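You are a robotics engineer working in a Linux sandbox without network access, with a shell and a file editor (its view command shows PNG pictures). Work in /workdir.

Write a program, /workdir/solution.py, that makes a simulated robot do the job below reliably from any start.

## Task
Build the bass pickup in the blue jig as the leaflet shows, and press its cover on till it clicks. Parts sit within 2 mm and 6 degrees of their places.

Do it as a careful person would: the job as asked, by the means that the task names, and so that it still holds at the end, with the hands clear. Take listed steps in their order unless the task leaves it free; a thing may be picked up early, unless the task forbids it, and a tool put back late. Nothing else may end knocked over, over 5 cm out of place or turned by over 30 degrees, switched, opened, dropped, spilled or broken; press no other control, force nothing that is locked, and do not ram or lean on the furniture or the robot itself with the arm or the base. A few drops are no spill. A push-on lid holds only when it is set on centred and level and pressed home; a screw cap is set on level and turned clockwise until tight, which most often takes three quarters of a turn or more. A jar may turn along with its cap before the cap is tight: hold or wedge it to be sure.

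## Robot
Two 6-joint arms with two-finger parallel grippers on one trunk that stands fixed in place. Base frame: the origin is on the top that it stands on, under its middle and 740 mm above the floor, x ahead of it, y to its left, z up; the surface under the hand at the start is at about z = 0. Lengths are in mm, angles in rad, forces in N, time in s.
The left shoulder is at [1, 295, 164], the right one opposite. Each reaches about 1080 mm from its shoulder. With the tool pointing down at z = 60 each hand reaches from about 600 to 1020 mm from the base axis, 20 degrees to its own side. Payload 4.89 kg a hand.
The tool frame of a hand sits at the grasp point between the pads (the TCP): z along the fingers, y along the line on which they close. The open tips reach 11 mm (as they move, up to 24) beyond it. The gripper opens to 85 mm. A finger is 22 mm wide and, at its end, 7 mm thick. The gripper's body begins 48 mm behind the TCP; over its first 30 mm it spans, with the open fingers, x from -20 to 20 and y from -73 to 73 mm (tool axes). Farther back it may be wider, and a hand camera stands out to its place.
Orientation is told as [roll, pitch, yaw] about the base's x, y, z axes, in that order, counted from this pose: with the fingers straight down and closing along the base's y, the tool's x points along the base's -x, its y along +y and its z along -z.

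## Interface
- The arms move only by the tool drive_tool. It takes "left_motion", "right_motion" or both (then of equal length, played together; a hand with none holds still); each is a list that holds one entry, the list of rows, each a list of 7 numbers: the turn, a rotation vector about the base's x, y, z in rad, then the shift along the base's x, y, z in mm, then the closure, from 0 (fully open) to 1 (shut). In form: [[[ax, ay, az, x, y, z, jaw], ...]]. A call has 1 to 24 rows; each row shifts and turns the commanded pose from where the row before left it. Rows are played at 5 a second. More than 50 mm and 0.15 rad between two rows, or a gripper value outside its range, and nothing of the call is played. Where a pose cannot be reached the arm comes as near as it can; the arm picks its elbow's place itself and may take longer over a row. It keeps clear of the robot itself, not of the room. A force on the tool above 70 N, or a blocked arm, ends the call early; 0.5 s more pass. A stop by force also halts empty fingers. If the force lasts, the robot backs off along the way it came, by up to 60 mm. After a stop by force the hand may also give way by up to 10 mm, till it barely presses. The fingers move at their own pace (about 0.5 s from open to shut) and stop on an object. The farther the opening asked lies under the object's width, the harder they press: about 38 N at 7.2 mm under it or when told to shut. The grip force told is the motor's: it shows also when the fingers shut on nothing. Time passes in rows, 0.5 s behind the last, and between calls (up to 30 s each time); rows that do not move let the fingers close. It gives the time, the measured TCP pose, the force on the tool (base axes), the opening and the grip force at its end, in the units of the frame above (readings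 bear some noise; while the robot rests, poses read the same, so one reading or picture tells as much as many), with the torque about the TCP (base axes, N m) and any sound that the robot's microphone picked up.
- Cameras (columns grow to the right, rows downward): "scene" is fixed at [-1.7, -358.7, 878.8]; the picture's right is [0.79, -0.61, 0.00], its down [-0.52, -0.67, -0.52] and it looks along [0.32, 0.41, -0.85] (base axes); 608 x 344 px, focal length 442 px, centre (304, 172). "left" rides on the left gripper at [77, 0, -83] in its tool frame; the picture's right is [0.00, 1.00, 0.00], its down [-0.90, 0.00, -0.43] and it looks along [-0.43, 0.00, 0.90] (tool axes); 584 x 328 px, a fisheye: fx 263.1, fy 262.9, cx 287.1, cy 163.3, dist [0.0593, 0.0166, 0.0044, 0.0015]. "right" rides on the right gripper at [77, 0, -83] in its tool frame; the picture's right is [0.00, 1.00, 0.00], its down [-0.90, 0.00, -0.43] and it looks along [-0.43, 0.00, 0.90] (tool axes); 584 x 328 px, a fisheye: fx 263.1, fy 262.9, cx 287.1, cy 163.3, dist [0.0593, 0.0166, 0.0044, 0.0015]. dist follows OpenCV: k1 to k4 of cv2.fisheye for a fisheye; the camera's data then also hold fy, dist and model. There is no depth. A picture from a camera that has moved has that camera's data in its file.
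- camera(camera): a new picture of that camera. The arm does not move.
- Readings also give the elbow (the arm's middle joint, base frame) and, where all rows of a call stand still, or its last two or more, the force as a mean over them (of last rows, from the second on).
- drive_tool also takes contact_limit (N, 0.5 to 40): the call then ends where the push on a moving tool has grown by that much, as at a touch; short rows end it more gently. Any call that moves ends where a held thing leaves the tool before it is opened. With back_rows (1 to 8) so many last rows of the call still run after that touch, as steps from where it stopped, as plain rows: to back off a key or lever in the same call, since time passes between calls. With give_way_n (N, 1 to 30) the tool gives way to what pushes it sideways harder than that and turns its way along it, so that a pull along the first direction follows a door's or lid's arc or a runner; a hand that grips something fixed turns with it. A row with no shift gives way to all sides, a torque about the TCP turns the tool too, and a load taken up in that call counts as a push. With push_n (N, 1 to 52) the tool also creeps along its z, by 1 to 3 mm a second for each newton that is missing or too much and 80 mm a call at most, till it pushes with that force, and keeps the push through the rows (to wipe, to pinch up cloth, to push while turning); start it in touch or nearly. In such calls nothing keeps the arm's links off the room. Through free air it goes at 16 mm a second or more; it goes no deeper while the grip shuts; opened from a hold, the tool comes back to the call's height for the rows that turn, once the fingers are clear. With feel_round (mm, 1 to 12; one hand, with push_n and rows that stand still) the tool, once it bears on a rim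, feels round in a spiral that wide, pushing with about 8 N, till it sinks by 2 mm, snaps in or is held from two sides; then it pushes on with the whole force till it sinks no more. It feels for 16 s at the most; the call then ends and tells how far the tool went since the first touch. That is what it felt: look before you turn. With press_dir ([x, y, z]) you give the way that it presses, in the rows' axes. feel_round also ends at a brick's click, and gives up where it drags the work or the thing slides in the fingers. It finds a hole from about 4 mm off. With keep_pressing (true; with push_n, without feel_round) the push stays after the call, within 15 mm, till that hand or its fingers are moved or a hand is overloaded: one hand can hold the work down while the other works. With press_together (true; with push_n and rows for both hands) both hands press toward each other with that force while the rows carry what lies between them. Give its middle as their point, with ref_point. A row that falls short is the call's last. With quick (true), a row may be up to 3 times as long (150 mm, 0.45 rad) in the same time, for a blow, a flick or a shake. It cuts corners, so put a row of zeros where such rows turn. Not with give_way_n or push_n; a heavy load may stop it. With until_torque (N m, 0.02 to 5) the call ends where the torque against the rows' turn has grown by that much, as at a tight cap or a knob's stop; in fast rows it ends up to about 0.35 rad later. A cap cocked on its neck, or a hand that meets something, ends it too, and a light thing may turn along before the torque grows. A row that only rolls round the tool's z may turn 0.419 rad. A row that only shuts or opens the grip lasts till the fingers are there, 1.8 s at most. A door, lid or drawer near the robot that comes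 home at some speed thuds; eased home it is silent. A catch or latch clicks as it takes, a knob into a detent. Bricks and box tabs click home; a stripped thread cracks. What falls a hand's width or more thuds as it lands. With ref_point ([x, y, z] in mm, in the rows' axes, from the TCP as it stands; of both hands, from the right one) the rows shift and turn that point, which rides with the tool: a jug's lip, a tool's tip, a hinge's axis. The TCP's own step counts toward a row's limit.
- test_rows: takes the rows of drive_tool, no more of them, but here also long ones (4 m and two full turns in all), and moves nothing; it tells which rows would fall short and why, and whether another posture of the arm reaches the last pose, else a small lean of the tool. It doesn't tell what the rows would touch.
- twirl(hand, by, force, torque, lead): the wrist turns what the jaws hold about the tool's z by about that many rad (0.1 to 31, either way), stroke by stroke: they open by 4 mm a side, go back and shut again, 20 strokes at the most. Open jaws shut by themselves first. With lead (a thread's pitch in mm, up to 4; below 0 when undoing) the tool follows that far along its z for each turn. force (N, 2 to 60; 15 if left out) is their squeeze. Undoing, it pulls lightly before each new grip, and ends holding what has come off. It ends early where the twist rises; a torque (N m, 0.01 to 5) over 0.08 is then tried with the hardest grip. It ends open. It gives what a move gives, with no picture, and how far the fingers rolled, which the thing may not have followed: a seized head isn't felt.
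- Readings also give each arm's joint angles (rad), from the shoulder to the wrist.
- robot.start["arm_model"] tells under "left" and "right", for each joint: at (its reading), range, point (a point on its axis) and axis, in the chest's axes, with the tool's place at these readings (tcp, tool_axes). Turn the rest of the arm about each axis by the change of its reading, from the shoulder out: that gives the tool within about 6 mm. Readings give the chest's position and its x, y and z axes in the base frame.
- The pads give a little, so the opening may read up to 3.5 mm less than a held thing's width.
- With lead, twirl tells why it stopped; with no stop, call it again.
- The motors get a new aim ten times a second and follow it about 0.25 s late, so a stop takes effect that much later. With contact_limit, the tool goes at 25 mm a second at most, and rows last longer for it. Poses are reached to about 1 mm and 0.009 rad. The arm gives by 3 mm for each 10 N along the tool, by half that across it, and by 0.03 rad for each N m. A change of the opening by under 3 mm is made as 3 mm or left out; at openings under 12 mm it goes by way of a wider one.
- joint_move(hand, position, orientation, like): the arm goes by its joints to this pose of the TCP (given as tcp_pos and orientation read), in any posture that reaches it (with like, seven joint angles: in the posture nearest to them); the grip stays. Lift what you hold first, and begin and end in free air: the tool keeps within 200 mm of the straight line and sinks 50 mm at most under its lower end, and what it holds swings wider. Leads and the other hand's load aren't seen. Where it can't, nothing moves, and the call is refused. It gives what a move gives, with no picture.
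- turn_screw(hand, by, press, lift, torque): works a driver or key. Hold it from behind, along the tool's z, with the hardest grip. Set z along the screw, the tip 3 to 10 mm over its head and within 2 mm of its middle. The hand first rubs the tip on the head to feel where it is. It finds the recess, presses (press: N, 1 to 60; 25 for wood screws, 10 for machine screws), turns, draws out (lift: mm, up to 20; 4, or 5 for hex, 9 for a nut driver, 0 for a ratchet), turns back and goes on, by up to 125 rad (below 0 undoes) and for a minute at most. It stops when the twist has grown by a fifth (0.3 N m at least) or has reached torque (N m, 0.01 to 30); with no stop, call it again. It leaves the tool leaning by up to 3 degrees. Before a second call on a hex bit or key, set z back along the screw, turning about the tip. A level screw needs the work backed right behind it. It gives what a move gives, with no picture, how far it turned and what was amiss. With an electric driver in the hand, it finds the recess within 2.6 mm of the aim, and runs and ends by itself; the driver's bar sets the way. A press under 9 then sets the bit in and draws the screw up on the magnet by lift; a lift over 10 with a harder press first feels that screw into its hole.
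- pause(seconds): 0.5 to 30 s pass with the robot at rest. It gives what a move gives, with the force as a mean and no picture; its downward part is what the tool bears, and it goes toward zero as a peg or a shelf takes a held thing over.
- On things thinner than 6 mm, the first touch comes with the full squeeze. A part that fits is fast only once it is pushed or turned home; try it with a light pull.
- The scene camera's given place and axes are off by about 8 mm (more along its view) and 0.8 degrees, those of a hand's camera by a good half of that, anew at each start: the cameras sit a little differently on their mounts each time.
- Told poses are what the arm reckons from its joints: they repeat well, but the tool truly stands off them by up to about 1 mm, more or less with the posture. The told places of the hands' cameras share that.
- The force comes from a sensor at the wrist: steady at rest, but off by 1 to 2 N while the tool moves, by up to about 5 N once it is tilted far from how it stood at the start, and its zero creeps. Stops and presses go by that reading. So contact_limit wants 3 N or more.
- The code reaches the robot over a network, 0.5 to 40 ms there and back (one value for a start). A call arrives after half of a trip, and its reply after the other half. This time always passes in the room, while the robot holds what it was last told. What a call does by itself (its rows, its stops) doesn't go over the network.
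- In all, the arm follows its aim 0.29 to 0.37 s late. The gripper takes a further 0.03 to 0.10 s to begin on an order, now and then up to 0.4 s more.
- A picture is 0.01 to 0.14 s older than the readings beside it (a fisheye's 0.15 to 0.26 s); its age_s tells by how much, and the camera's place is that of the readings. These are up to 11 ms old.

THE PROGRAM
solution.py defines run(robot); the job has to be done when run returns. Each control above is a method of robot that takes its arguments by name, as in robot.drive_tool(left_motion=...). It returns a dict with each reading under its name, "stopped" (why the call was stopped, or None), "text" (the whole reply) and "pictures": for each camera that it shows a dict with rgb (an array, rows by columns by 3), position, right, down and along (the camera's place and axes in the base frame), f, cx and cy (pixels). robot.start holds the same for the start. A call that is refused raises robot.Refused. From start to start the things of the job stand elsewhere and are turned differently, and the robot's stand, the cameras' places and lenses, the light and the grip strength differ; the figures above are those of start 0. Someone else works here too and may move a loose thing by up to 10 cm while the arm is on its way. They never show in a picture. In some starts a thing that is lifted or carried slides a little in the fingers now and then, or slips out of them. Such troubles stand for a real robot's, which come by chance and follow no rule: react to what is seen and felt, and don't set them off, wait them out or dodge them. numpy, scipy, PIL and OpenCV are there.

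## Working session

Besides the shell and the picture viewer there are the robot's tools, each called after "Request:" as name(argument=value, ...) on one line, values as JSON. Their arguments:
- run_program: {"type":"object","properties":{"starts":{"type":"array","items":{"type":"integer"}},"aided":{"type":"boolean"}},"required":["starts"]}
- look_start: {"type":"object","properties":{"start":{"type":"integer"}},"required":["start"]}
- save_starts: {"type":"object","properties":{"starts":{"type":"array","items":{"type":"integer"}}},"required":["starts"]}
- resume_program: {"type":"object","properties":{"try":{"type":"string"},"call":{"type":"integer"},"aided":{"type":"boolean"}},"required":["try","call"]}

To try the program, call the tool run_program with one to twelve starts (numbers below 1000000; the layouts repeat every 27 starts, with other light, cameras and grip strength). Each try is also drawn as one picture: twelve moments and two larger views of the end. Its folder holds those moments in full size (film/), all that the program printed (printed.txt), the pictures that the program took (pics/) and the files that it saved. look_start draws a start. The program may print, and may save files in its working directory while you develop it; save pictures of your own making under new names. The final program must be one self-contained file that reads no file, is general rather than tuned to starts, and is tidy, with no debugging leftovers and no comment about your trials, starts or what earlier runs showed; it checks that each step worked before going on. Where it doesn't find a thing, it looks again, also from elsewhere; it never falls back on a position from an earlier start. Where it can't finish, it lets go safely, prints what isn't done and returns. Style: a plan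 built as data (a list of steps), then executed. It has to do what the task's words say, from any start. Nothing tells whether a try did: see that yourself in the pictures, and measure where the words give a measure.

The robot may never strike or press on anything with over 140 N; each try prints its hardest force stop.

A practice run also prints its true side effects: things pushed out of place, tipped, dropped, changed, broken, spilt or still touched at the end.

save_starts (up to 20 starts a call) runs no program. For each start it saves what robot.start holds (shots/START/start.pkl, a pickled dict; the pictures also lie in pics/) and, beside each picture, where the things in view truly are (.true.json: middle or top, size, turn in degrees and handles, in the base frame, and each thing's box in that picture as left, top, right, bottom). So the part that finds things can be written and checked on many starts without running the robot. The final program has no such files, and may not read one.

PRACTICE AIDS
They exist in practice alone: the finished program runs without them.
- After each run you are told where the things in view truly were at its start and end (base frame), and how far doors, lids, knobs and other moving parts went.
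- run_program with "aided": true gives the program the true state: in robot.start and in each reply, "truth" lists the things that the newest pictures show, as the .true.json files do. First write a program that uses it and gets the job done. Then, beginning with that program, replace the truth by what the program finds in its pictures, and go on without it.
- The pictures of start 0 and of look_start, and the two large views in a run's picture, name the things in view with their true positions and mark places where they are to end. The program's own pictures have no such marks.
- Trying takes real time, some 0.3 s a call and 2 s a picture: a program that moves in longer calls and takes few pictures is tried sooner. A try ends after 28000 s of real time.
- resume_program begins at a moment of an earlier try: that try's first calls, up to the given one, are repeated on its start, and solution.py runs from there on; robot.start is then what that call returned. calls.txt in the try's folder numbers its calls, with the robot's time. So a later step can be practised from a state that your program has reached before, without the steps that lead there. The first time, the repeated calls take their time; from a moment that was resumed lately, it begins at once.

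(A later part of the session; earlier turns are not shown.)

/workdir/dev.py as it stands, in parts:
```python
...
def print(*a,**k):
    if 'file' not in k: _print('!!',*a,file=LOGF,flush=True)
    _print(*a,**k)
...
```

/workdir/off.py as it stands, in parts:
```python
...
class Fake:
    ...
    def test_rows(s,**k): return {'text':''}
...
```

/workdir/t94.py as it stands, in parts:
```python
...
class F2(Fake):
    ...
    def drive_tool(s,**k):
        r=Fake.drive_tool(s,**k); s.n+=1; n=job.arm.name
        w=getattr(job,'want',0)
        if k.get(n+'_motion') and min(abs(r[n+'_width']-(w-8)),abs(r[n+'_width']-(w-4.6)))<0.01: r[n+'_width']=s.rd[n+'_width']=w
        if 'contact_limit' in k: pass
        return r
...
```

Request:
run_program(starts=[268,269,270,271,272,273,274,275,276,277], aided=false)

```text
start 268: the program ran to its end; ended at 865 s after 627 calls; force stops 0; side effects: none; picture: runs/039_start268/film.png
truly, at the start (base frame, mm): blue pickup jig middle [310.0, 135.0, 17.0], turned -90.0 degrees; brass baseplate middle [410.0, 340.0, 25.0], turned -90.0 degrees; white spacer frame middle [297.0, 340.0, 18.0], turned -90.0 degrees; grey magnet bar middle [215.0, 340.0, 18.0], turned -90.0 degrees; copper-wound coil middle [303.0, -70.0, 15.0], turned -90.0 degrees; white spacer frame middle [341.0, 340.0, 18.0], turned -90.0 degrees; grey magnet bar middle [257.0, 340.0, 18.0], turned -90.0 degrees; copper-wound coil middle [355.0, -70.0, 15.0], turned -90.0 degrees; steel pole piece middle [239.0, 30.0, 10.0], turned -74.0 degrees; steel pole piece middle [297.0, -153.0, 18.0], turned -98.0 degrees; steel pole piece middle [161.0, -129.0, 5.0], turned 115.0 degrees; steel pole piece middle [168.0, -167.0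, 10.0], turned -148.0 degrees; steel pole piece middle [186.0, -65.0, 18.0], turned 31.0 degrees; steel pole piece middle [250.0, -6.0, 18.0], turned 180.0 degrees; steel pole piece middle [185.0, 14.0, 18.0], turned -147.0 degrees; steel pole piece middle [250.0, -70.0, 18.0], turned 180.0 degrees
truly, at the end (base frame, mm): blue pickup jig middle [310.0, 135.0, 17.0], turned -90.0 degrees; brass baseplate middle [311.0, 136.0, 38.0], turned -90.0 degrees; white spacer frame middle [298.0, 136.0, 34.0], turned -90.0 degrees; copper-wound coil middle [323.0, 136.0, 43.0], turned -90.0 degrees; white spacer frame middle [323.0, 136.0, 34.0], turned -90.0 degrees; grey magnet bar middle [323.0, 135.0, 34.0], turned -90.0 degrees; copper-wound coil middle [298.0, 136.0, 43.0], turned -90.0 degrees; steel pole piece middle [324.0, 172.0, 46.0], turned -74.0 degrees; steel pole piece middle [298.0, 154.0, 46.0], turned -99.0 degrees; steel pole piece middle [324.0, 154.0, 46.0], turned 180.0 degrees; steel pole piece middle [323.0, 118.0, 46.0], turned 180.0 degrees; black pickup cover middle [311.0, 136.0, 42.0], turned -90.0 degrees
near pole piece 4: the pole piece did not go in
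The pickup is built and its cover is on.

start 269: the program ran to its end; ended at 787 s after 556 calls; force stops 0; side effects: none; picture: runs/039_start269/film.png
truly, at the start (base frame, mm): blue pickup jig middle [310.0, 135.0, 17.0], turned -90.0 degrees; brass baseplate middle [410.0, 340.0, 25.0], turned -90.0 degrees; white spacer frame middle [297.0, 340.0, 18.0], turned -90.0 degrees; grey magnet bar middle [215.0, 340.0, 18.0], turned -90.0 degrees; copper-wound coil middle [303.0, -70.0, 15.0], turned -90.0 degrees; white spacer frame middle [341.0, 340.0, 18.0], turned -90.0 degrees; grey magnet bar middle [257.0, 340.0, 18.0], turned -90.0 degrees; copper-wound coil middle [355.0, -70.0, 15.0], turned -90.0 degrees; steel pole piece middle [174.0, -23.0, 10.0], turned 101.0 degrees; steel pole piece middle [173.0, 28.0, 10.0], turned -115.0 degrees; steel pole piece middle [212.0, -189.0, 10.0], turned -136.0 degrees; steel pole piece middle [248.0, -213.0, 10.0], turned 91.0 degrees; steel pole piece middle [173.0, -58.0, 10.0], turned 78.0 degrees; steel pole piece middle [300.0, 14.0, 18.0], turned -140.0 degrees; steel pole piece middle [250.0, -70.0, 18.0], turned -180.0 degrees; steel pole piece middle [289.0, -206.0, 10.0], turned 48.0 degrees
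truly, at the end (base frame, mm): blue pickup jig middle [310.0, 135.0, 17.0], turned -90.0 degrees; brass baseplate middle [310.0, 136.0, 38.0], turned -90.0 degrees; white spacer frame middle [323.0, 136.0, 34.0], turned -90.0 degrees; grey magnet bar middle [298.0, 135.0, 34.0], turned -90.0 degrees; copper-wound coil middle [323.0, 136.0, 43.0], turned -90.0 degrees; white spacer frame middle [298.0, 135.0, 34.0], turned -90.0 degrees; grey magnet bar middle [323.0, 136.0, 34.0], turned -90.0 degrees; copper-wound coil middle [298.0, 136.0, 43.0], turned -90.0 degrees; steel pole piece middle [298.0, 154.0, 46.0], turned -137.0 degrees; steel pole piece middle [298.0, 118.0, 46.0], turned 91.0 degrees; steel pole piece middle [323.0, 172.0, 46.0], turned -141.0 degrees; steel pole piece middle [323.0, 136.0, 46.0], turned -180.0 degrees; steel pole piece middle [298.0, 136.0, 46.0], turned 93.0 degrees; black pickup cover middle [310.0, 136.0, 42.0], turned -90.0 degrees
The pickup is built and its cover is on.

start 270: the program ran to its end; ended at 889 s after 610 calls; force stops 0; side effects: none; picture: runs/039_start270/film.png
truly, at the start (base frame, mm): blue pickup jig middle [310.0, 135.0, 17.0], turned -90.0 degrees; brass baseplate middle [410.0, 340.0, 25.0], turned -90.0 degrees; white spacer frame middle [297.0, 340.0, 18.0], turned -90.0 degrees; grey magnet bar middle [215.0, 340.0, 18.0], turned -90.0 degrees; copper-wound coil middle [303.0, -70.0, 15.0], turned -90.0 degrees; white spacer frame middle [341.0, 340.0, 18.0], turned -90.0 degrees; grey magnet bar middle [257.0, 340.0, 18.0], turned -90.0 degrees; copper-wound coil middle [355.0, -70.0, 15.0], turned -90.0 degrees; steel pole piece middle [239.0, 27.0, 10.0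], turned 98.0 degrees; steel pole piece middle [267.0, 27.0, 10.0], turned 48.0 degrees; steel pole piece middle [63.0, -203.0, 10.0], turned -16.0 degrees; steel pole piece middle [187.0, -120.0, 18.0], turned -76.0 degrees; steel pole piece middle [258.0, -219.0, 10.0], turned 32.0 degrees; steel pole piece middle [291.0, 19.0, 10.0], turned 91.0 degrees; steel pole piece middle [343.0, 22.0, 10.0], turned -42.0 degrees; steel pole piece middle [164.0, -204.0, 10.0], turned 15.0 degrees
truly, at the end (base frame, mm): blue pickup jig middle [310.0, 135.0, 17.0], turned -90.0 degrees; brass baseplate middle [310.0, 136.0, 38.0], turned -90.0 degrees; white spacer frame middle [298.0, 136.0, 34.0], turned -90.0 degrees; grey magnet bar middle [298.0, 136.0, 34.0], turned -90.0 degrees; copper-wound coil middle [323.0, 136.0, 43.0], turned -90.0 degrees; white spacer frame middle [323.0, 136.0, 34.0], turned -90.0 degrees; grey magnet bar middle [323.0, 135.0, 34.0], turned -90.0 degrees; copper-wound coil middle [298.0, 136.0, 43.0], turned -90.0 degrees; steel pole piece middle [323.0, 136.0, 46.0], turned 98.0 degrees; steel pole piece middle [323.0, 154.0, 46.0], turned 3.0 degrees; steel pole piece middle [298.0, 118.0, 46.0], turned -11.0 degrees; steel pole piece middle [323.0, 100.0, 46.0], turned -76.0 degrees; steel pole piece middle [298.0, 154.0, 46.0], turned 32.0 degrees; steel pole piece middle [298.0, 100.0, 46.0], turned 102.0 degrees; steel pole piece middle [323.0, 172.0, 46.0], turned -36.0 degrees; steel pole piece middle [298.0, 136.0, 46.0], turned 14.0 degrees
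near pole piece 4: the pole piece slipped out of the fingers
The pickup is built and its cover is on.

start 271: the program ran to its end; ended at 884 s after 614 calls; force stops 0; side effects: none; picture: runs/039_start271/film.png
truly, at the start (base frame, mm): blue pickup jig middle [337.0, 112.0, 17.0], turned -14.0 degrees; brass baseplate middle [460.0, 290.0, 25.0], turned -90.0 degrees; white spacer frame middle [347.0, 290.0, 18.0], turned -90.0 degrees; grey magnet bar middle [265.0, 290.0, 18.0], turned -90.0 degrees; copper-wound coil middle [353.0, -120.0, 15.0], turned -90.0 degrees; white spacer frame middle [391.0, 290.0, 18.0], turned -90.0 degrees; grey magnet bar middle [307.0, 290.0, 18.0], turned -90.0 degrees; copper-wound coil middle [405.0, -120.0, 15.0], turned -90.0 degrees; steel pole piece middle [361.0, -199.0, 18.0], turned 7.0 degrees; steel pole piece middle [446.0, -23.0, 10.0], turned -148.0 degrees; steel pole piece middle [322.0, -133.0, 18.0], turned -166.0 degrees; steel pole piece middle [196.0, -264.0, 10.0], turned 98.0 degrees; steel pole piece middle [332.0, -222.0, 5.0], turned 2.0 degrees; steel pole piece middle [375.0, -43.0, 18.0], turned 152.0 degrees; steel pole piece middle [218.0, -86.0, 10.0], turned -38.0 degrees; steel pole piece middle [221.0, -143.0, 10.0], turned 85.0 degrees
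truly, at the end (base frame, mm): blue pickup jig middle [337.0, 112.0, 17.0], turned -14.0 degrees; brass baseplate middle [337.0, 113.0, 38.0], turned -14.0 degrees; white spacer frame middle [340.0, 125.0, 34.0], turned -14.0 degrees; grey magnet bar middle [334.0, 101.0, 34.0], turned -14.0 degrees; copper-wound coil middle [340.0, 125.0, 43.0], turned -14.0 degrees; white spacer frame middle [334.0, 101.0, 34.0], turned -14.0 degrees; grey magnet bar middle [340.0, 126.0, 34.0], turned -14.0 degrees; copper-wound coil middle [334.0, 101.0, 43.0], turned -14.0 degrees; steel pole piece middle [299.0, 110.0, 46.0], turned 83.0 degrees; steel pole piece middle [323.0, 130.0, 46.0], turned -139.0 degrees; steel pole piece middle [357.0, 121.0, 46.0], turned -157.0 degrees; steel pole piece middle [369.0, 92.0, 46.0], turned 110.0 degrees; steel pole piece middle [305.0, 134.0, 46.0], turned 160.0 degrees; steel pole piece middle [340.0, 126.0, 46.0], turned -29.0 degrees; steel pole piece middle [375.0, 117.0, 46.0], turned 70.0 degrees; steel pole piece middle [334.0, 101.0, 46.0], turned 30.0 degrees
The pickup is built and its cover is on.

start 272: the program ran to its end; ended at 845 s after 581 calls; force stops 0; side effects: none; picture: runs/039_start272/film.png
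truly, at the start (base frame, mm): blue pickup jig middle [310.0, 135.0, 17.0], turned -90.0 degrees; brass baseplate middle [410.0, 340.0, 25.0], turned -90.0 degrees; white spacer frame middle [297.0, 340.0, 18.0], turned -90.0 degrees; grey magnet bar middle [215.0, 340.0, 18.0], turned -90.0 degrees; copper-wound coil middle [303.0, -70.0, 15.0], turned -90.0 degrees; white spacer frame middle [341.0, 340.0, 18.0], turned -90.0 degrees; grey magnet bar middle [257.0, 340.0, 18.0], turned -90.0 degrees; copper-wound coil middle [355.0, -70.0, 15.0], turned -90.0 degrees; steel pole piece middle [165.0, -38.0, 10.0], turned 100.0 degrees; steel pole piece middle [196.0, 21.0, 10.0], turned -125.0 degrees; steel pole piece middle [262.0, -218.0, 10.0], turned -55.0 degrees; steel pole piece middle [92.0, -181.0, 10.0], turned 61.0 degrees; steel pole piece middle [250.0, -70.0, 18.0], turned -38.0 degrees; steel pole piece middle [399.0, -150.0, 18.0], turned 174.0 degrees; steel pole piece middle [399.0, 28.0, 10.0], turned -139.0 degrees; steel pole piece middle [242.0, -162.0, 10.0], turned 50.0 degrees
truly, at the end (base frame, mm): blue pickup jig middle [310.0, 135.0, 17.0], turned -90.0 degrees; brass baseplate middle [311.0, 134.0, 38.0], turned -90.0 degrees; white spacer frame middle [299.0, 134.0, 34.0], turned -90.0 degrees; grey magnet bar middle [298.0, 134.0, 34.0], turned -90.0 degrees; copper-wound coil middle [324.0, 134.0, 43.0], turned -90.0 degrees; white spacer frame middle [323.0, 134.0, 34.0], turned -90.0 degrees; grey magnet bar middle [323.0, 134.0, 34.0], turned -90.0 degrees; copper-wound coil middle [299.0, 134.0, 43.0], turned -90.0 degrees; steel pole piece middle [324.0, 116.0, 46.0], turned 100.0 degrees; steel pole piece middle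 [324.0, 152.0, 46.0], turned -126.0 degrees; steel pole piece middle [299.0, 116.0, 46.0], turned -55.0 degrees; steel pole piece middle [298.0, 98.0, 46.0], turned 79.0 degrees; steel pole piece middle [324.0, 134.0, 46.0], turned -38.0 degrees; steel pole piece middle [324.0, 98.0, 46.0], turned 173.0 degrees; steel pole piece middle [324.0, 170.0, 46.0], turned -139.0 degrees; steel pole piece middle [299.0, 170.0, 46.0], turned 74.0 degrees
baseplate: the baseplate slipped out of the fingers
The pickup is built and its cover is on.

start 273: the program ran to its end; ended at 884 s after 611 calls; force stops 0; side effects: none; picture: runs/039_start273/film.png
truly, at the start (base frame, mm): blue pickup jig middle [359.0, 138.0, 17.0], turned 177.0 degrees; brass baseplate middle [460.0, 290.0, 25.0], turned -90.0 degrees; white spacer frame middle [347.0, 290.0, 18.0], turned -90.0 degrees; grey magnet bar middle [265.0, 290.0, 18.0], turned -90.0 degrees; copper-wound coil middle [353.0, -120.0, 15.0], turned -90.0 degrees; white spacer frame middle [391.0, 290.0, 18.0], turned -90.0 degrees; grey magnet bar middle [307.0, 290.0, 18.0], turned -90.0 degrees; copper-wound coil middle [405.0, -120.0, 15.0], turned -90.0 degrees; steel pole piece middle [432.0, -22.0, 10.0], turned -64.0 degrees; steel pole piece middle [373.0, -24.0, 10.0], turned -129.0 degrees; steel pole piece middle [230.0, -156.0, 18.0], turned 83.0 degrees; steel pole piece middle [219.0, -130.0, 10.0], turned 3.0 degrees; steel pole piece middle [275.0, -219.0, 10.0], turned 97.0 degrees; steel pole piece middle [281.0, -23.0, 10.0], turned -56.0 degrees; steel pole piece middle [327.0, -30.0, 9.0], turned -105.0 degrees; steel pole piece middle [233.0, -195.0, 18.0], turned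 -71.0 degrees
truly, at the end (base frame, mm): blue pickup jig middle [359.0, 138.0, 17.0], turned 177.0 degrees; brass baseplate middle [360.0, 139.0, 38.0], turned -3.0 degrees; white spacer frame middle [359.0, 126.0, 34.0], turned -4.0 degrees; grey magnet bar middle [361.0, 151.0, 34.0], turned -4.0 degrees; copper-wound coil middle [359.0, 126.0, 43.0], turned -3.0 degrees; white spacer frame middle [361.0, 151.0, 34.0], turned -4.0 degrees; grey magnet bar middle [360.0, 126.0, 34.0], turned -4.0 degrees; copper-wound coil middle [360.0, 151.0, 43.0], turned -3.0 degrees; steel pole piece middle [377.0, 125.0, 46.0], turned -67.0 degrees; steel pole piece middle [395.0, 124.0, 46.0], turned -130.0 degrees; steel pole piece middle [323.0, 128.0, 46.0], turned 80.0 degrees; steel pole piece middle [341.0, 127.0, 46.0], turned 90.0 degrees; steel pole piece middle [360.0, 151.0, 46.0], turned -176.0 degrees; steel pole piece middle [359.0, 126.0, 46.0], turned 30.0 degrees; steel pole piece middle [342.0, 152.0, 46.0], turned -10.0 degrees; steel pole piece middle [396.0, 149.0, 46.0], turned -87.0 degrees
The pickup is built and its cover is on.

start 274: the program ran to its end; ended at 1581 s after 1048 calls; force stops 0; side effects: none; picture: runs/039_start274/film.png
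truly, at the start (base frame, mm): blue pickup jig middle [326.0, -35.0, 17.0], turned -165.0 degrees; brass baseplate middle [460.0, 140.0, 25.0], turned -90.0 degrees; white spacer frame middle [347.0, 140.0, 18.0], turned -90.0 degrees; grey magnet bar middle [265.0, 140.0, 18.0], turned -90.0 degrees; copper-wound coil middle [353.0, -270.0, 15.0], turned -90.0 degrees; white spacer frame middle [391.0, 140.0, 18.0], turned -90.0 degrees; grey magnet bar middle [307.0, 140.0, 18.0], turned -90.0 degrees; copper-wound coil middle [405.0, -270.0, 15.0], turned -90.0 degrees; steel pole piece middle [388.0, -369.0, 10.0], turned -90.0 degrees; steel pole piece middle [293.0, -171.0, 10.0], turned 36.0 degrees; steel pole piece middle [201.0, -347.0, 10.0], turned -125.0 degrees; steel pole piece middle [173.0, -412.0, 10.0], turned 136.0 degrees; steel pole piece middle [331.0, -399.0, 10.0], turned 41.0 degrees; steel pole piece middle [262.0, -169.0, 5.0], turned 180.0 degrees; steel pole piece middle [354.0, -354.0, 18.0], turned -69.0 degrees; steel pole piece middle [295.0, -412.0, 10.0], turned 153.0 degrees
truly, at the end (base frame, mm): blue pickup jig middle [326.0, -35.0, 17.0], turned -165.0 degrees; brass baseplate middle [327.0, -35.0, 38.0], turned -165.0 degrees; white spacer frame middle [330.0, -47.0, 34.0], turned -165.0 degrees; grey magnet bar middle [323.0, -23.0, 34.0], turned -165.0 degrees; copper-wound coil middle [330.0, -47.0, 43.0], turned -165.0 degrees; white spacer frame middle [323.0, -23.0, 34.0], turned -165.0 degrees; grey magnet bar middle [331.0, -47.0, 34.0], turned -164.0 degrees; copper-wound coil middle [324.0, -22.0, 43.0], turned -165.0 degrees; steel pole piece middle [313.0, -51.0, 46.0], turned -30.0 degrees; steel pole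 piece middle [366.0, -38.0, 46.0], turned -40.0 degrees; steel pole piece middle [331.0, -47.0, 46.0], turned -132.0 degrees; steel pole piece middle [324.0, -22.0, 46.0], turned 129.0 degrees; steel pole piece middle [296.0, -56.0, 46.0], turned -14.0 degrees; steel pole piece middle [307.0, -27.0, 46.0], turned 116.0 degrees; steel pole piece middle [348.0, -42.0, 46.0], turned -77.0 degrees; steel pole piece middle [359.0, -13.0, 46.0], turned 144.0 degrees
near pole piece 5: the fingers missed the pole piece
near pole piece 5: the right arm was stopped on its way
near pole piece 5: the fingers missed the pole piece
near pole piece 5: the fingers missed the pole piece
near pole piece 5: the fingers missed the pole piece
near pole piece 5: the fingers missed the pole piece
near pole piece 5: the hand met something before it got to the pole piece
near pole piece 5: the fingers missed the pole piece
near pole piece 5: the hand met something before it got to the pole piece
near pole piece 5: the hand met something before it got to the pole piece
near pole piece 5: the hand met something before it got to the pole piece
near pole piece 5: the hand met something before it got to the pole piece
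near pole piece 5: the hand met something before it got to the pole piece
near pole piece 5: the fingers missed the pole piece
Stopped: the near pole piece 5 could not be fitted
Not done: near pole piece 5, cover

start 275: the program ran to its end; ended at 776 s after 544 calls; force stops 0; side effects: none; picture: runs/039_start275/film.png
truly, at the start (base frame, mm): blue pickup jig middle [314.0, 52.0, 17.0], turned 174.0 degrees; brass baseplate middle [460.0, 290.0, 25.0], turned -90.0 degrees; white spacer frame middle [347.0, 290.0, 18.0], turned -90.0 degrees; grey magnet bar middle [265.0, 290.0, 18.0], turned -90.0 degrees; copper-wound coil middle [353.0, -120.0, 15.0], turned -90.0 degrees; white spacer frame middle [391.0, 290.0, 18.0], turned -90.0 degrees; grey magnet bar middle [307.0, 290.0, 18.0], turned -90.0 degrees; copper-wound coil middle [405.0, -120.0, 15.0], turned -90.0 degrees; steel pole piece middle [351.0, -42.0, 18.0], turned 84.0 degrees; steel pole piece middle [375.0, -219.0, 10.0], turned -78.0 degrees; steel pole piece middle [279.0, -244.0, 10.0], turned -14.0 degrees; steel pole piece middle [199.0, -119.0, 10.0], turned -55.0 degrees; steel pole piece middle [235.0, -241.0, 10.0], turned -160.0 degrees; steel pole piece middle [485.0, -203.0, 18.0], turned 113.0 degrees; steel pole piece middle [514.0, -205.0, 10.0], turned 169.0 degrees; steel pole piece middle [200.0, -202.0, 10.0], turned -11.0 degrees
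truly, at the end (base frame, mm): blue pickup jig middle [314.0, 52.0, 17.0], turned 174.0 degrees; brass baseplate middle [314.0, 53.0, 38.0], turned -6.0 degrees; white spacer frame middle [313.0, 41.0, 34.0], turned -5.0 degrees; grey magnet bar middle [315.0, 64.0, 34.0], turned -6.0 degrees; copper-wound coil middle [312.0, 40.0, 43.0], turned -6.0 degrees; white spacer frame middle [315.0, 65.0, 34.0], turned -6.0 degrees; grey magnet bar middle [314.0, 41.0, 34.0], turned -5.0 degrees; copper-wound coil middle [315.0, 65.0, 43.0], turned -6.0 degrees; steel pole piece middle [348.0, 37.0, 46.0], turned 78.0 degrees; steel pole piece middle [351.0, 62.0, 46.0], turned -62.0 degrees; steel pole piece middle [316.0, 65.0, 46.0], turned -19.0 degrees; steel pole piece middle [312.0, 40.0, 46.0], turned -60.0 degrees; steel pole piece middle [298.0, 67.0, 46.0], turned -168.0 degrees; steel pole piece middle [333.0, 63.0, 46.0], turned -164.0 degrees; steel pole piece middle [280.0, 69.0, 46.0], turned -107.0 degrees; steel pole piece middle [276.0, 44.0, 46.0], turned -17.0 degrees
The pickup is built and its cover is on.

start 276: the program ran to its end; ended at 814 s after 543 calls; force stops 0; side effects: none; picture: runs/039_start276/film.png
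truly, at the start (base frame, mm): blue pickup jig middle [251.0, 157.0, 17.0], turned 169.0 degrees; brass baseplate middle [410.0, 340.0, 25.0], turned -90.0 degrees; white spacer frame middle [297.0, 340.0, 18.0], turned -90.0 degrees; grey magnet bar middle [215.0, 340.0, 18.0], turned -90.0 degrees; copper-wound coil middle [303.0, -70.0, 15.0], turned -90.0 degrees; white spacer frame middle [341.0, 340.0, 18.0], turned -90.0 degrees; grey magnet bar middle [257.0, 340.0, 18.0], turned -90.0 degrees; copper-wound coil middle [355.0, -70.0, 15.0], turned -90.0 degrees; steel pole piece middle [348.0, -152.0, 18.0], turned -21.0 degrees; steel pole piece middle [183.0, -18.0, 18.0], turned 131.0 degrees; steel pole piece middle [170.0, -77.0, 10.0], turned -9.0 degrees; steel pole piece middle [170.0, -142.0, 10.0], turned 66.0 degrees; steel pole piece middle [118.0, -201.0, 10.0], turned 171.0 degrees; steel pole piece middle [293.0, -168.0, 10.0], turned 119.0 degrees; steel pole piece middle [352.0, 27.0, 10.0], turned -13.0 degrees; steel pole piece middle [183.0, -194.0, 10.0], turned -167.0 degrees
truly, at the end (base frame, mm): blue pickup jig middle [251.0, 157.0, 17.0], turned 169.0 degrees; brass baseplate middle [250.0, 157.0, 38.0], turned -11.0 degrees; white spacer frame middle [248.0, 145.0, 34.0], turned -11.0 degrees; grey magnet bar middle [253.0, 169.0, 34.0], turned -11.0 degrees; copper-wound coil middle [248.0, 144.0, 43.0], turned -11.0 degrees; white spacer frame middle [253.0, 169.0, 34.0], turned -11.0 degrees; grey magnet bar middle [247.0, 145.0, 34.0], turned -11.0 degrees; copper-wound coil middle [253.0, 169.0, 43.0], turned -11.0 degrees; steel pole piece middle [288.0, 162.0, 46.0], turned 15.0 degrees; steel pole piece middle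 [266.0, 140.0, 46.0], turned 120.0 degrees; steel pole piece middle [249.0, 144.0, 46.0], turned 70.0 degrees; steel pole piece middle [213.0, 151.0, 46.0], turned 55.0 degrees; steel pole piece middle [217.0, 176.0, 46.0], turned 137.0 degrees; steel pole piece middle [270.0, 166.0, 46.0], turned 110.0 degrees; steel pole piece middle [284.0, 137.0, 46.0], turned -24.0 degrees; steel pole piece middle [235.0, 172.0, 46.0], turned -179.0 degrees
The pickup is built and its cover is on.

start 277: the program ran to its end; ended at 133 s after 98 calls; force stops 0; side effects: none; picture: runs/039_start277/film.png
truly, at the start (base frame, mm): blue pickup jig middle [385.0, -155.0, 17.0], turned -146.0 degrees; brass baseplate middle [460.0, 40.0, 25.0], turned -90.0 degrees; white spacer frame middle [347.0, 40.0, 18.0], turned -90.0 degrees; grey magnet bar middle [265.0, 40.0, 18.0], turned -90.0 degrees; copper-wound coil middle [353.0, -370.0, 15.0], turned -90.0 degrees; white spacer frame middle [391.0, 40.0, 18.0], turned -90.0 degrees; grey magnet bar middle [307.0, 40.0, 18.0], turned -90.0 degrees; copper-wound coil middle [405.0, -370.0, 15.0], turned -90.0 degrees; steel pole piece middle [268.0, -276.0, 10.0], turned -128.0 degrees; steel pole piece middle [322.0, -357.0, 18.0], turned -84.0 degrees; steel pole piece middle [280.0, -500.0, 10.0], turned 166.0 degrees; steel pole piece middle [317.0, -468.0, 10.0], turned -168.0 degrees; steel pole piece middle [234.0, -435.0, 18.0], turned 15.0 degrees; steel pole piece middle [426.0, -468.0, 5.0], turned 1.0 degrees; steel pole piece middle [314.0, -277.0, 10.0], turned 118.0 degrees; steel pole piece middle [222.0, -410.0, 9.0], turned 168.0 degrees
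truly, at the end (base frame, mm): blue pickup jig middle [385.0, -155.0, 17.0], turned -146.0 degrees; brass baseplate middle [460.0, 40.0, 25.0], turned -90.0 degrees; white spacer frame middle [347.0, 40.0, 18.0], turned -90.0 degrees; grey magnet bar middle [265.0, 40.0, 18.0], turned -90.0 degrees; copper-wound coil middle [353.0, -370.0, 15.0], turned -90.0 degrees; white spacer frame middle [391.0, 40.0, 18.0], turned -90.0 degrees; grey magnet bar middle [307.0, 40.0, 18.0], turned -90.0 degrees; copper-wound coil middle [405.0, -370.0, 15.0], turned -90.0 degrees; steel pole piece middle [268.0, -276.0, 10.0], turned -128.0 degrees; steel pole piece middle [322.0, -357.0, 18.0], turned -84.0 degrees; steel pole piece middle [280.0, -500.0, 10.0], turned 166.0 degrees; steel pole piece middle [317.0, -468.0, 10.0], turned -168.0 degrees; steel pole piece middle [234.0, -435.0, 18.0], turned 15.0 degrees; steel pole piece middle [426.0, -468.0, 5.0], turned 1.0 degrees; steel pole piece middle [314.0, -277.0, 10.0], turned 118.0 degrees; steel pole piece middle [222.0, -410.0, 9.0], turned 168.0 degrees
survey: the right arm was stopped on its way
survey: the right arm could not be parked
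survey: the right arm could not be parked
survey: the right arm could not be parked
Stopped: the bench could not be surveyed
Not done: baseplate, far spacer, near spacer, far magnet, near magnet, far coil, near coil, far pole piece 1, far pole piece 2, far pole piece 3, far pole piece 4, far pole piece 5, near pole piece 1, near pole piece 2, near pole piece 3, near pole piece 4, near pole piece 5, cover
```

```bash
cd /workdir; ls runs/039_start277 runs/039_start277/pics | head -60; cut -c1-260 runs/039_start277/calls.txt | tail -45
```

```text
runs/039_start277:
calls.txt
film
film.png
pics
printed.txt
solution.py

runs/039_start277/pics:
000_left.json
000_left.png
000_right.json
000_right.png
000_scene.json
000_scene.png
007_right.json
007_right.png
011_right.json
011_right.png
014_right.json
014_right.png
018_right.json
018_right.png
023_right.json
023_right.png
027_right.json
027_right.png
030_right.json
030_right.png
034_right.json
034_right.png
037_right.json
037_right.png
041_right.json
041_right.png
044_right.json
044_right.png
049_right.json
049_right.png
052_right.json
052_right.png
055_right.json
055_right.png
059_right.json
059_right.png
062_right.json
062_right.png
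066_right.json
066_right.png
069_right.json
069_right.png
073_right.json
073_right.png
076_right.json
076_right.png
080_right.json
080_right.png
085_right.json
085_right.png
089_right.json
54 60.6 s test_rows
55 62.4 s drive_tool
56 62.4 s camera
57 62.5 s test_rows
58 63.9 s drive_tool
59 63.9 s camera
60 64.0 s test_rows
61 67.6 s drive_tool
62 67.6 s camera
63 67.6 s test_rows
64 69.3 s drive_tool
65 69.3 s camera
66 99.3 s test_rows
67 102.2 s drive_tool
68 102.2 s camera
69 102.6 s test_rows
70 108.0 s drive_tool
71 109.2 s drive_tool
72 109.3 s camera
73 110.7 s test_rows
74 114.1 s drive_tool
75 114.1 s camera
76 114.3 s test_rows
77 114.4 s test_rows
78 114.5 s test_rows
79 117.7 s drive_tool
80 117.7 s camera
81 118.6 s test_rows
82 121.9 s drive_tool
83 121.9 s camera
84 122.0 s test_rows
85 122.1 s test_rows
86 122.2 s test_rows
87 122.3 s test_rows
88 122.4 s test_rows
89 127.9 s drive_tool
90 129.1 s drive_tool
91 129.2 s test_rows
92 130.0 s drive_tool
93 130.1 s test_rows
94 130.9 s drive_tool
95 131.0 s test_rows
96 131.9 s drive_tool
97 131.9 s test_rows
98 132.8 s drive_tool
```

View /workdir/runs/039_start277/film.png

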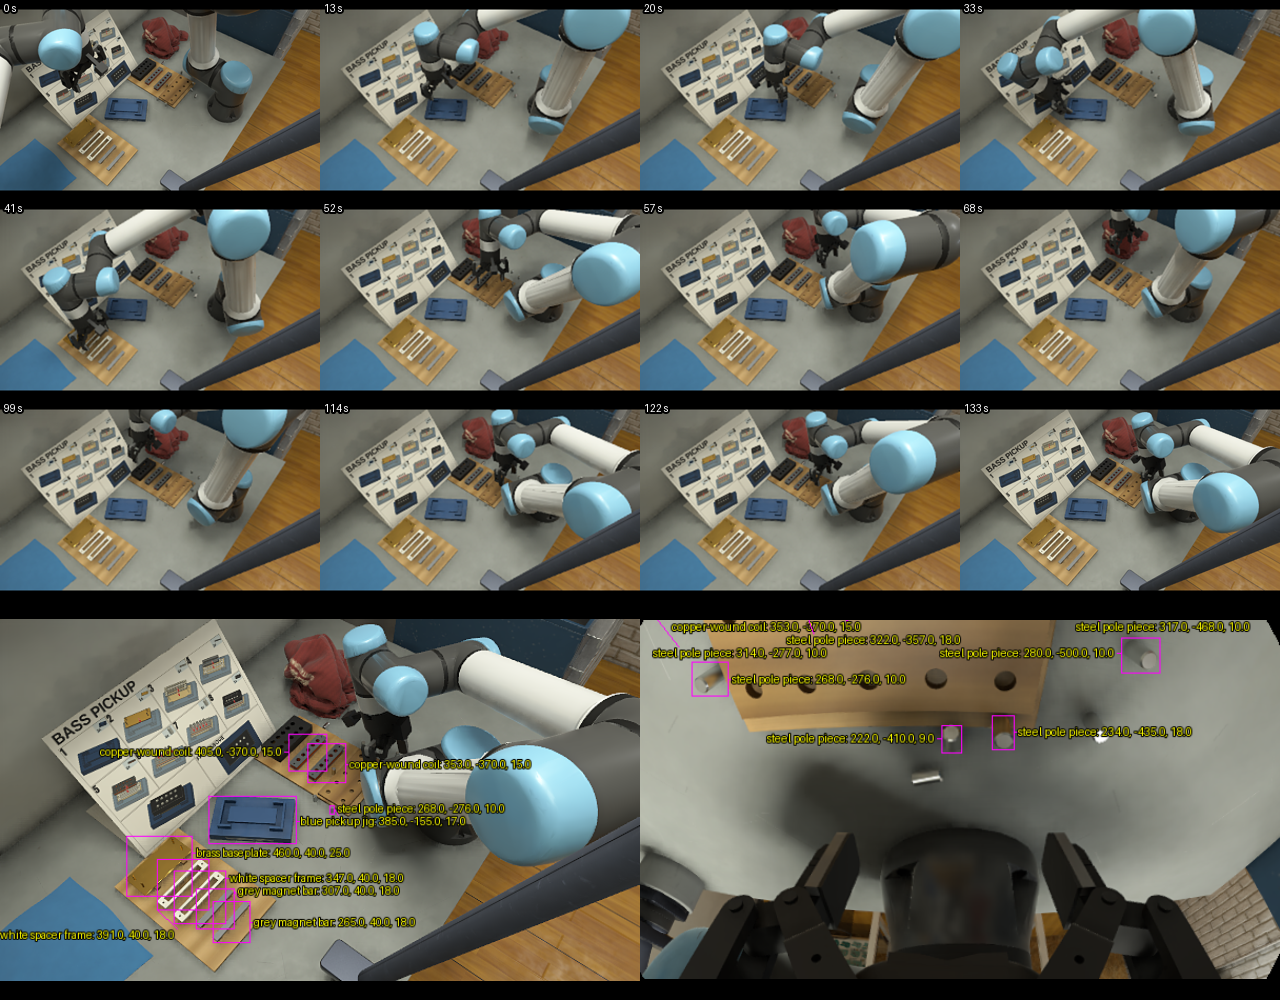

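View /workdir/runs/039_start274/film.png

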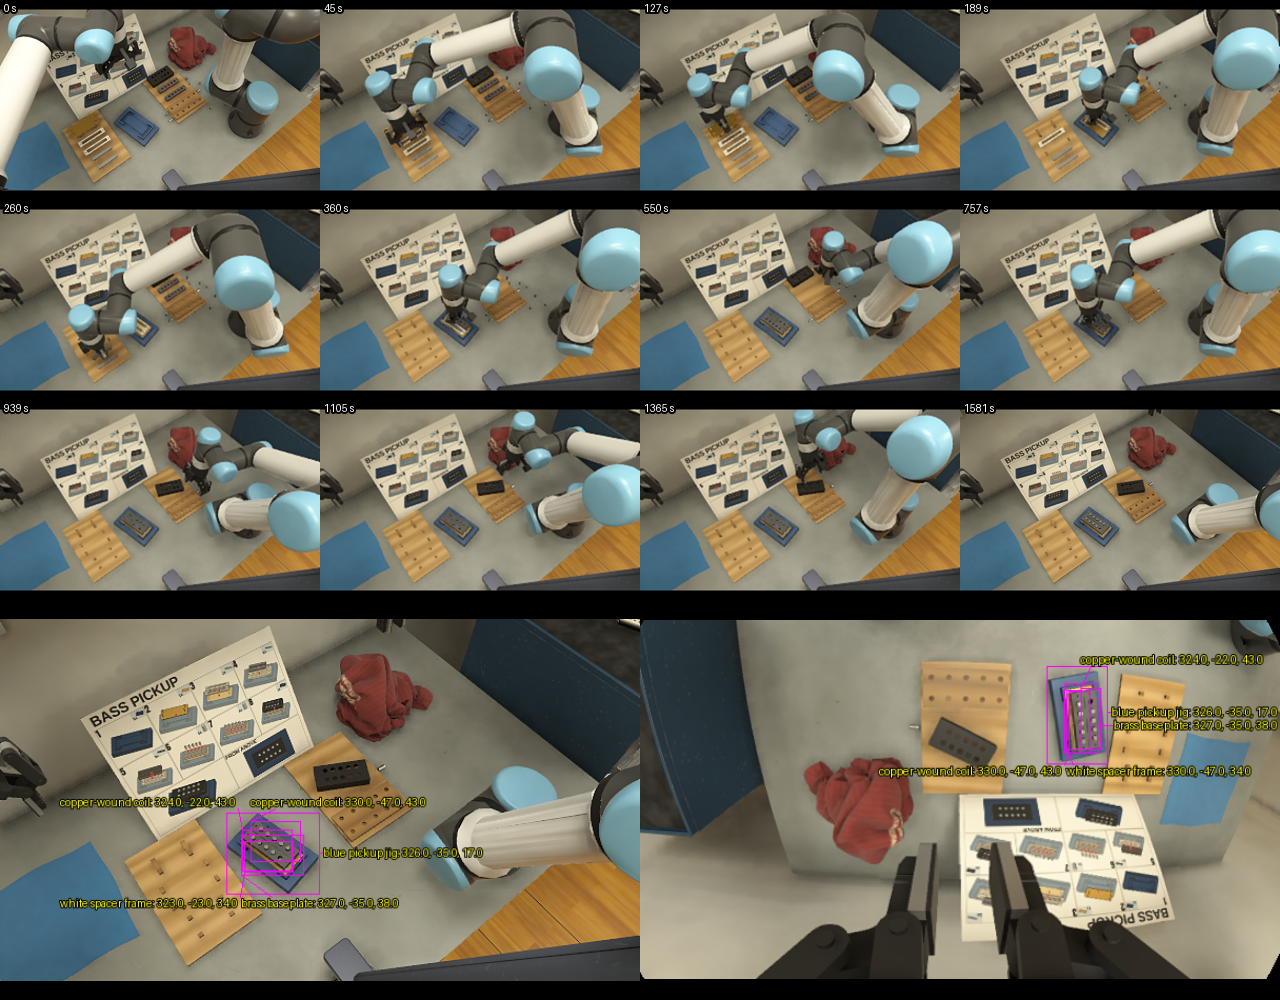

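```bash
cd /workdir; sed -n 1,186p src/3_motion.py; sed -n 266,300p src/3_motion.py
```

```text
# ---------------------------------------------------------------- moving the arms

JAW_SPAN = 85.0
ELBOW_MOST = 2.70       # folded farther, an arm meets its own shoulder
WRIST_HIGH = 260.0      # from the TCP to the middle of the wrist
WORK_HIGH = 215.0       # up to this height of the TCP, a wrist passes under the shelf
UNSEEN_TOP = 42.0       # loose parts that were not noticed stay below this


class Arm:
    """One arm: its joints, its camera, where it was last told to be and what it holds."""

    def __init__(self, name, start):
        self.name = name
        model = start["arm_model"][name]
        chest = frame(*start["chest position"])
        chest[:3, :3] = np.array(start["chest axes"]).T
        joints = [k for k, axis in enumerate(model["axis"]) if any(axis)]
        self.rest, self.range = np.array(model["at"])[joints], np.array(model["range"])[joints]
        self.range[2, 1] = min(self.range[2, 1], ELBOW_MOST + 0.05)
        self.points = apply(chest, np.array(model["point"])[joints])
        self.axes = unit(np.array(model["axis"])[joints]) @ chest[:3, :3].T
        self.rest_hand = frame(*model["tcp"])
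        self.rest_hand[:3, :3] = Rotation.from_matrix(np.array(model["tool_axes"]).T * [-1, 1, -1]).as_matrix()
        self.rest_hand = chest @ self.rest_hand
        self.aim = np.r_[start[name + "_tcp_pos"], start[name + "_orientation"]]
        self.opening = JAW_SPAN
        self.camera = inv(frame(*self.aim)) @ camera_frame(start["pictures"][name])
        self.tint, self.pictures = tint_of(start["pictures"][name]), 1
        self.mount, self.calibrated, self.parked = np.eye(4), False, False
        self.held, self.span = None, 0.0        # what it holds, and how wide that is
        self.grip = self.taken = np.eye(4)      # the held thing in the hand's frame: now and as taken
        self.middle = 0.0       # where along the hand's y its camera sees the pads meet

    def forward(self, angles):
        """The joints' points and axes, and the hand's frame."""
        turns = Rotation.from_rotvec(self.axes * (angles - self.rest)[:, None]).as_matrix()
        turn, offset, points, axes = np.eye(3), np.zeros(3), [], []
        for point, axis, own in zip(self.points, self.axes, turns):
            points.append(turn @ point + offset)
            axes.append(turn @ axis)
            turn = turn @ own
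            offset = points[-1] - turn @ point
        hand = np.eye(4)
        hand[:3, :3], hand[:3, 3] = turn, offset
        return np.array(points), np.array(axes), hand @ self.rest_hand

    def solve(self, pose):
        """The joint angles for a pose, with its yaw taken as it is wound; None if out of range."""
        goal, angles = frame(*pose), self.rest.copy()
        wrist, rest_wrist = (spot(hand, (0, 0, WRIST_HIGH)) - self.points[0] for hand in (goal, self.rest_hand))
        swing = wrap(np.arctan2(wrist[1], wrist[0]) - np.arctan2(rest_wrist[1], rest_wrist[0]))
        angles[0] += swing * self.axes[0, 2]
        angles[-1] += (pose[5] - yaw_of(self.rest_hand) - swing) * self.axes[-1, 2]
        for _ in range(25):
            points, axes, hand = self.forward(angles)
            turn = Rotation.from_matrix(goal[:3, :3] @ hand[:3, :3].T).as_rotvec()
            error = np.r_[goal[:3, 3] - hand[:3, 3], 200 * turn]
            if norm(error) < 1:
                return angles if self.leeway(angles) > 0.05 else None
            rows = np.hstack([np.cross(axes, hand[:3, 3] - points), 200 * axes]).T
            change = np.linalg.solve(rows.T @ rows + 100 * np.eye(6), rows.T @ error)
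            angles = angles + change / max(1, abs(change).max() / 0.4)
        return None

    def leeway(self, angles):
        """How far the joints are from their ends, and the elbow and wrist from lying straight."""
        return min((angles - self.range[:, 0]).min(), (self.range[:, 1] - angles).min(),
                   angles[2] - 0.3, abs(np.sin(angles[4])) - 0.25)

    def links(self, angles):
        """Points along the forearm and the wrist, which are some 60 mm thick round them."""
        points, axes, hand = self.forward(angles)
        elbow, first, second, third = points[2:]
        chain = [elbow, first, second, second + axes[4] * ((third - second) @ axes[4]), spot(hand, (0, 0, 190))]
        return np.vstack([np.linspace(a, b, 6) for a, b in zip(chain, chain[1:])])

    def skin(self, opening):
        """Points on the hand and on what it holds, in the hand's frame."""
        held = [apply(self.grip, skin(self.held.shape.boxes, 8))] if self.held else []
        return np.vstack([hand_skin(opening)] + held)


def between(first, second, step, turn):
    """Poses from the first (left out) to the second, no farther apart than a step and a turn."""
    change = second - first
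    count = max(1, int(np.ceil(max(norm(change[:3]) / step, abs(change[3:]).sum() / turn))))
    return [first + change * k / count for k in range(1, count + 1)]


def windings(hand):
    """The poses of a hand's frame, one for each way to wind the wrist to it."""
    poses = [pose_of(hand) + [0, 0, 0, 0, 0, turns * 2 * np.pi] for turns in (-1, 0, 1)]
    return [pose for pose in poses if abs(pose[5]) < 4.7]


def rows_through(poses, opening):
    rows = []
    for first, second in zip(poses, poses[1:]):
        turn = Rotation.from_euler("xyz", second[3:]) * Rotation.from_euler("xyz", first[3:]).inv()
        turn = turn.as_rotvec() * (abs(second[3:] - first[3:]).max() > 1e-9)
        rows.append([*map(float, turn), *map(float, second[:3] - first[:3]), 1 - float(opening) / JAW_SPAN])
    return rows


class Rig:
    """The robot, and the room as far as it is known: plans ways through it and drives them."""

    def __init__(self, robot):
        self.robot, self.reading = robot, robot.start
        self.arms = {name: Arm(name, robot.start) for name in ("right", "left")}
        self.bench = self.leaflet = None
        feet = [Thing(ARM_FOOT, frame(*arm.points[0, :2])) for arm in self.arms.values()]
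        self.body = [Thing(TRUNK, np.eye(4)), *feet]
        self.room, self.cloth, self.loose = [], [], []
        self.clicked = False

    def set_bench(self, place):
        self.bench, self.leaflet = Thing(TRAYS, place), Thing(LEAFLET, place @ LEAFLET_FRAME)
        self.room = [self.bench, self.leaflet, Thing(FURNITURE, place), Thing(BENCH_TOP, place)]

    def obstacles(self, *but):
        held = [arm.held for arm in self.arms.values()]
        things = self.room + self.body + self.cloth + self.loose
        return [thing for thing in things if thing not in but and thing not in held]

    def pose(self, arm, near=None):
        """The pose that an arm last told, its yaw wound like that of its aim or of another pose near by."""
        told = frame(*self.reading[arm.name + "_tcp_pos"], *self.reading[arm.name + "_orientation"])
        return pose_of(told, (arm.aim if near is None else near)[5])

    def force(self, arm):
        return np.array(self.reading[arm.name + "_contact_force"])

    def width(self, arm):
        return self.reading[arm.name + "_width"]

    def drive(self, arm, *goals, step=45.0, turn=0.14, opening=None, settle=0, **options):
        """Go straight from goal to goal. Tells whether the way was gone to its end."""
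        arm.opening = arm.opening if opening is None else float(np.clip(opening, 0, JAW_SPAN))
        arm.parked = False
        poses = [arm.aim]
        for goal in goals:
            poses += between(poses[-1], np.array(goal, float), step, turn)
        poses += [poses[-1]] * settle
        while len(poses) > 1:
            part, poses = poses[:25], poses[24:]
            self.reading = self.robot.drive_tool(**{arm.name + "_motion": [rows_through(part, arm.opening)]},
                                                 **options)
            self.clicked |= bool(re.search("heard:.*(snap|click)", self.reading["text"]))
            reached, stopped = self.pose(arm, part[len(part) // 2]), self.reading["stopped"] or ""
            if arm.held:
                arm.held.frame = frame(*reached) @ arm.grip
                if "left the tool" in stopped or self.width(arm) < arm.opening + 2:
                    arm.aim, name, arm.held = reached, arm.held.shape.name, None
                    raise Trouble(f"the {name} slipped out of the fingers")
            if "row's line" in stopped:
                dense = np.vstack([np.linspace(a, b, 200) for a, b in zip(part, part[1:])])
                arm.aim = dense[norm((dense - reached) * [1, 1, 1, 50, 50, 50], axis=1).argmin()]
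                return False
            if stopped or "out of reach" in self.reading["text"] or "push_n" in options:
                arm.aim = reached
                return False
            arm.aim = part[-1].copy()
            if norm(self.force(arm)) < 2:
                arm.aim += 0.3 * (reached - part[-1])
        return True

    def creep(self, arm, *goals, force=4.0, step=1.5, settle=1):
        """Go slowly from goal to goal. Tells whether the hand met no such force."""
        return self.drive(arm, *goals, step=step, contact_limit=force, settle=settle)

    def set_opening(self, arm, opening):
        self.drive(arm, arm.aim, opening=opening)

    def look(self, arm):
        """Take a picture. Where the camera is told to ride on the hand is averaged over all of them."""
        picture = self.robot.camera(camera=arm.name)["pictures"][arm.name]
        arm.pictures += 1
        change = step_between(frame(*self.pose(arm)) @ arm.camera, camera_frame(picture))
        arm.camera = arm.camera @ nudge(change / arm.pictures)
        return View(picture, arm, self.width(arm))

    def clearance(self, points, poses, things):
        return gaps(np.vstack([apply(frame(*pose), points) for pose in poses]), things).min()

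    def face(self, arm, point, distance, yaw, pitch):
        """Bring a point into the free part of the camera's picture, as nearly in the way asked as
        the room allows. Tells whether it allows any way."""
        choices = sorted(itertools.product(np.arange(-4, 5) * np.pi / 4, (0, -0.25, 0.3, -0.55, 0.6), (1, 1.25, 1.6)),
                         key=lambda c: 0.5 * abs(c[0]) + 2 * abs(c[1]) + 2.5 * (c[2] - 1))
        opening = arm.opening if arm.held else JAW_SPAN
        points = arm.skin(opening)
        for turn, lean, farther in choices:
            place = frame(*point, pitch=pitch + lean, yaw=yaw + turn)
            place = place @ frame(*(-arm.camera[:3, 3] - distance * farther * np.array([0.247, 0, -0.969])))
            for pose in sorted(windings(place), key=lambda p: abs(p[5] - arm.aim[5])):
                if self.clearance(points, [pose], self.obstacles()) > 12 and self.travel(arm, pose, opening):
                    return True
        return False
```

```bash
cd /workdir; cp solution.py sol_clean_039.py; cat > solution.py <<'EOF'
def run(robot):
    s = robot.start
    print(s["text"][:1500]); print("STOP", s.get("stopped"))
    print(s["arm_model"]["right"]["point"] if "arm_model" in s else None, s["chest position"])
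    for name, row in (("up", [0, 0, 0, 0, 0, 15, 0]), ("fwd", [0, 0, 0, 15, 0, 0, 0]), ("up", [0, 0, 0, 0, 0, 15, 0])):
        print("TEST", name, robot.test_rows(right_motion=[[row] * 3])["text"][:400])
        r = robot.drive_tool(right_motion=[[row] * 3])
        print("DRIVE", name, r["stopped"], r["right_tcp_pos"], r["right_orientation"], r["right_contact_force"], r["right_joint angles"], r["text"][:300])
EOF
ls runs/039_start274/pics | grep png | tail -150 | tr '\n' ' '; awk '$4=="camera"{printf "%s:%s ",$1,$2}' runs/039_start274/calls.txt | cut -d' ' -f100-
```

```text
135_right.png 138_right.png 154_right.png 157_right.png 167_right.png 170_right.png 185_right.png 189_right.png 203_right.png 206_right.png 219_right.png 223_right.png 237_right.png 240_right.png 253_right.png 256_right.png 266_right.png 269_right.png 283_right.png 286_right.png 296_right.png 299_right.png 313_right.png 316_right.png 326_right.png 329_right.png 339_right.png 342_right.png 351_right.png 354_right.png 364_right.png 367_right.png 384_right.png 394_right.png 397_right.png 406_right.png 409_right.png 419_right.png 422_right.png 432_right.png 436_right.png 445_right.png 448_right.png 459_right.png 462_right.png 471_right.png 474_right.png 484_right.png 487_right.png 504_right.png 513_right.png 516_right.png 525_right.png 528_right.png 545_right.png 554_right.png 557_right.png 567_right.png 570_right.png 587_right.png 590_right.png 593_right.png 609_right.png 619_right.png 622_right.png 631_right.png 635_right.png 672_right.png 676_right.png 680_right.png 683_right.png 686_right.png 689_right.png 692_right.png 695_right.png 699_right.png 702_right.png 711_right.png 714_right.png 718_right.png 721_right.png 724_right.png 727_right.png 737_right.png 740_right.png 744_right.png 747_right.png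 750_right.png 753_right.png 763_right.png 766_right.png 771_right.png 774_right.png 777_right.png 780_right.png 789_right.png 792_right.png 796_right.png 801_right.png 804_right.png 807_right.png 816_right.png 819_right.png 823_right.png 826_right.png 829_right.png 832_right.png 835_right.png 839_right.png 842_right.png 845_right.png 854_right.png 857_right.png 861_right.png 864_right.png 867_right.png 870_right.png 873_right.png 876_right.png 884_right.png 887_right.png 890_right.png 893_right.png 896_right.png 899_right.png 908_right.png 911_right.png 915_right.png 918_right.png 922_right.png 925_right.png 928_right.png 931_right.png 938_right.png 941_right.png 945_right.png 948_right.png 951_right.png 954_right.png 957_right.png 960_right.png 968_right.png 971_right.png 975_right.png 978_right.png 981_right.png 984_right.png 987_right.png 990_right.png 997_right.png 634:910.4 637:916.0 640:920.6 643:924.2 646:935.1 649:939.1 652:945.0 661:959.2 664:962.8 668:970.3 671:978.9 674:982.5 677:988.2 686:1002.8 689:1006.4 693:1013.0 696:1020.8 699:1024.4 702:1030.3 711:1045.1 714:1048.7 719:1056.1 722:1064.1 725:1067.7 728:1073.5 737:1086.7 740:1089.1 744:1096.8 748:1106.8 751:1111.2 754:1116.7 763:1129.0 766:1131.3 770:1140.1 773:1148.4 776:1153.0 779:1157.0 782:1162.2 785:1167.0 788:1171.5 791:1176.5 800:1189.1 803:1191.5 807:1200.3 810:1208.4 813:1213.0 816:1216.8 819:1222.1 822:1225.7 829:1236.5 832:1238.8 835:1244.1 838:1251.1 841:1254.8 844:1258.2 853:1270.1 856:1273.7 860:1281.5 863:1290.8 866:1294.4 869:1298.5 872:1303.7 875:1307.6 882:1317.3 885:1320.9 889:1328.7 892:1338.5 895:1342.1 898:1346.2 901:1351.5 904:1356.0 911:1365.2 914:1368.8 918:1375.8 921:1383.7 924:1387.3 927:1391.5 930:1396.7 933:1400.8 940:1410.6 943:1414.2 947:1421.2 950:1428.9 953:1432.6 956:1436.6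 959:1441.8 962:1446.7 965:1450.3 968:1454.3 971:1459.5 974:1464.3 977:1467.9 980:1471.9 983:1477.1 986:1482.0 989:1485.6 992:1489.5 995:1494.8 998:1499.5 1001:1503.1 1004:1507.1 1007:1512.3 1010:1517.1 1013:1520.7 1016:1524.7 1019:1529.9 1022:1534.6 1025:1539.7 1028:1544.3 1031:1547.9 1034:1557.6 1037:1562.1 1040:1566.6 
```

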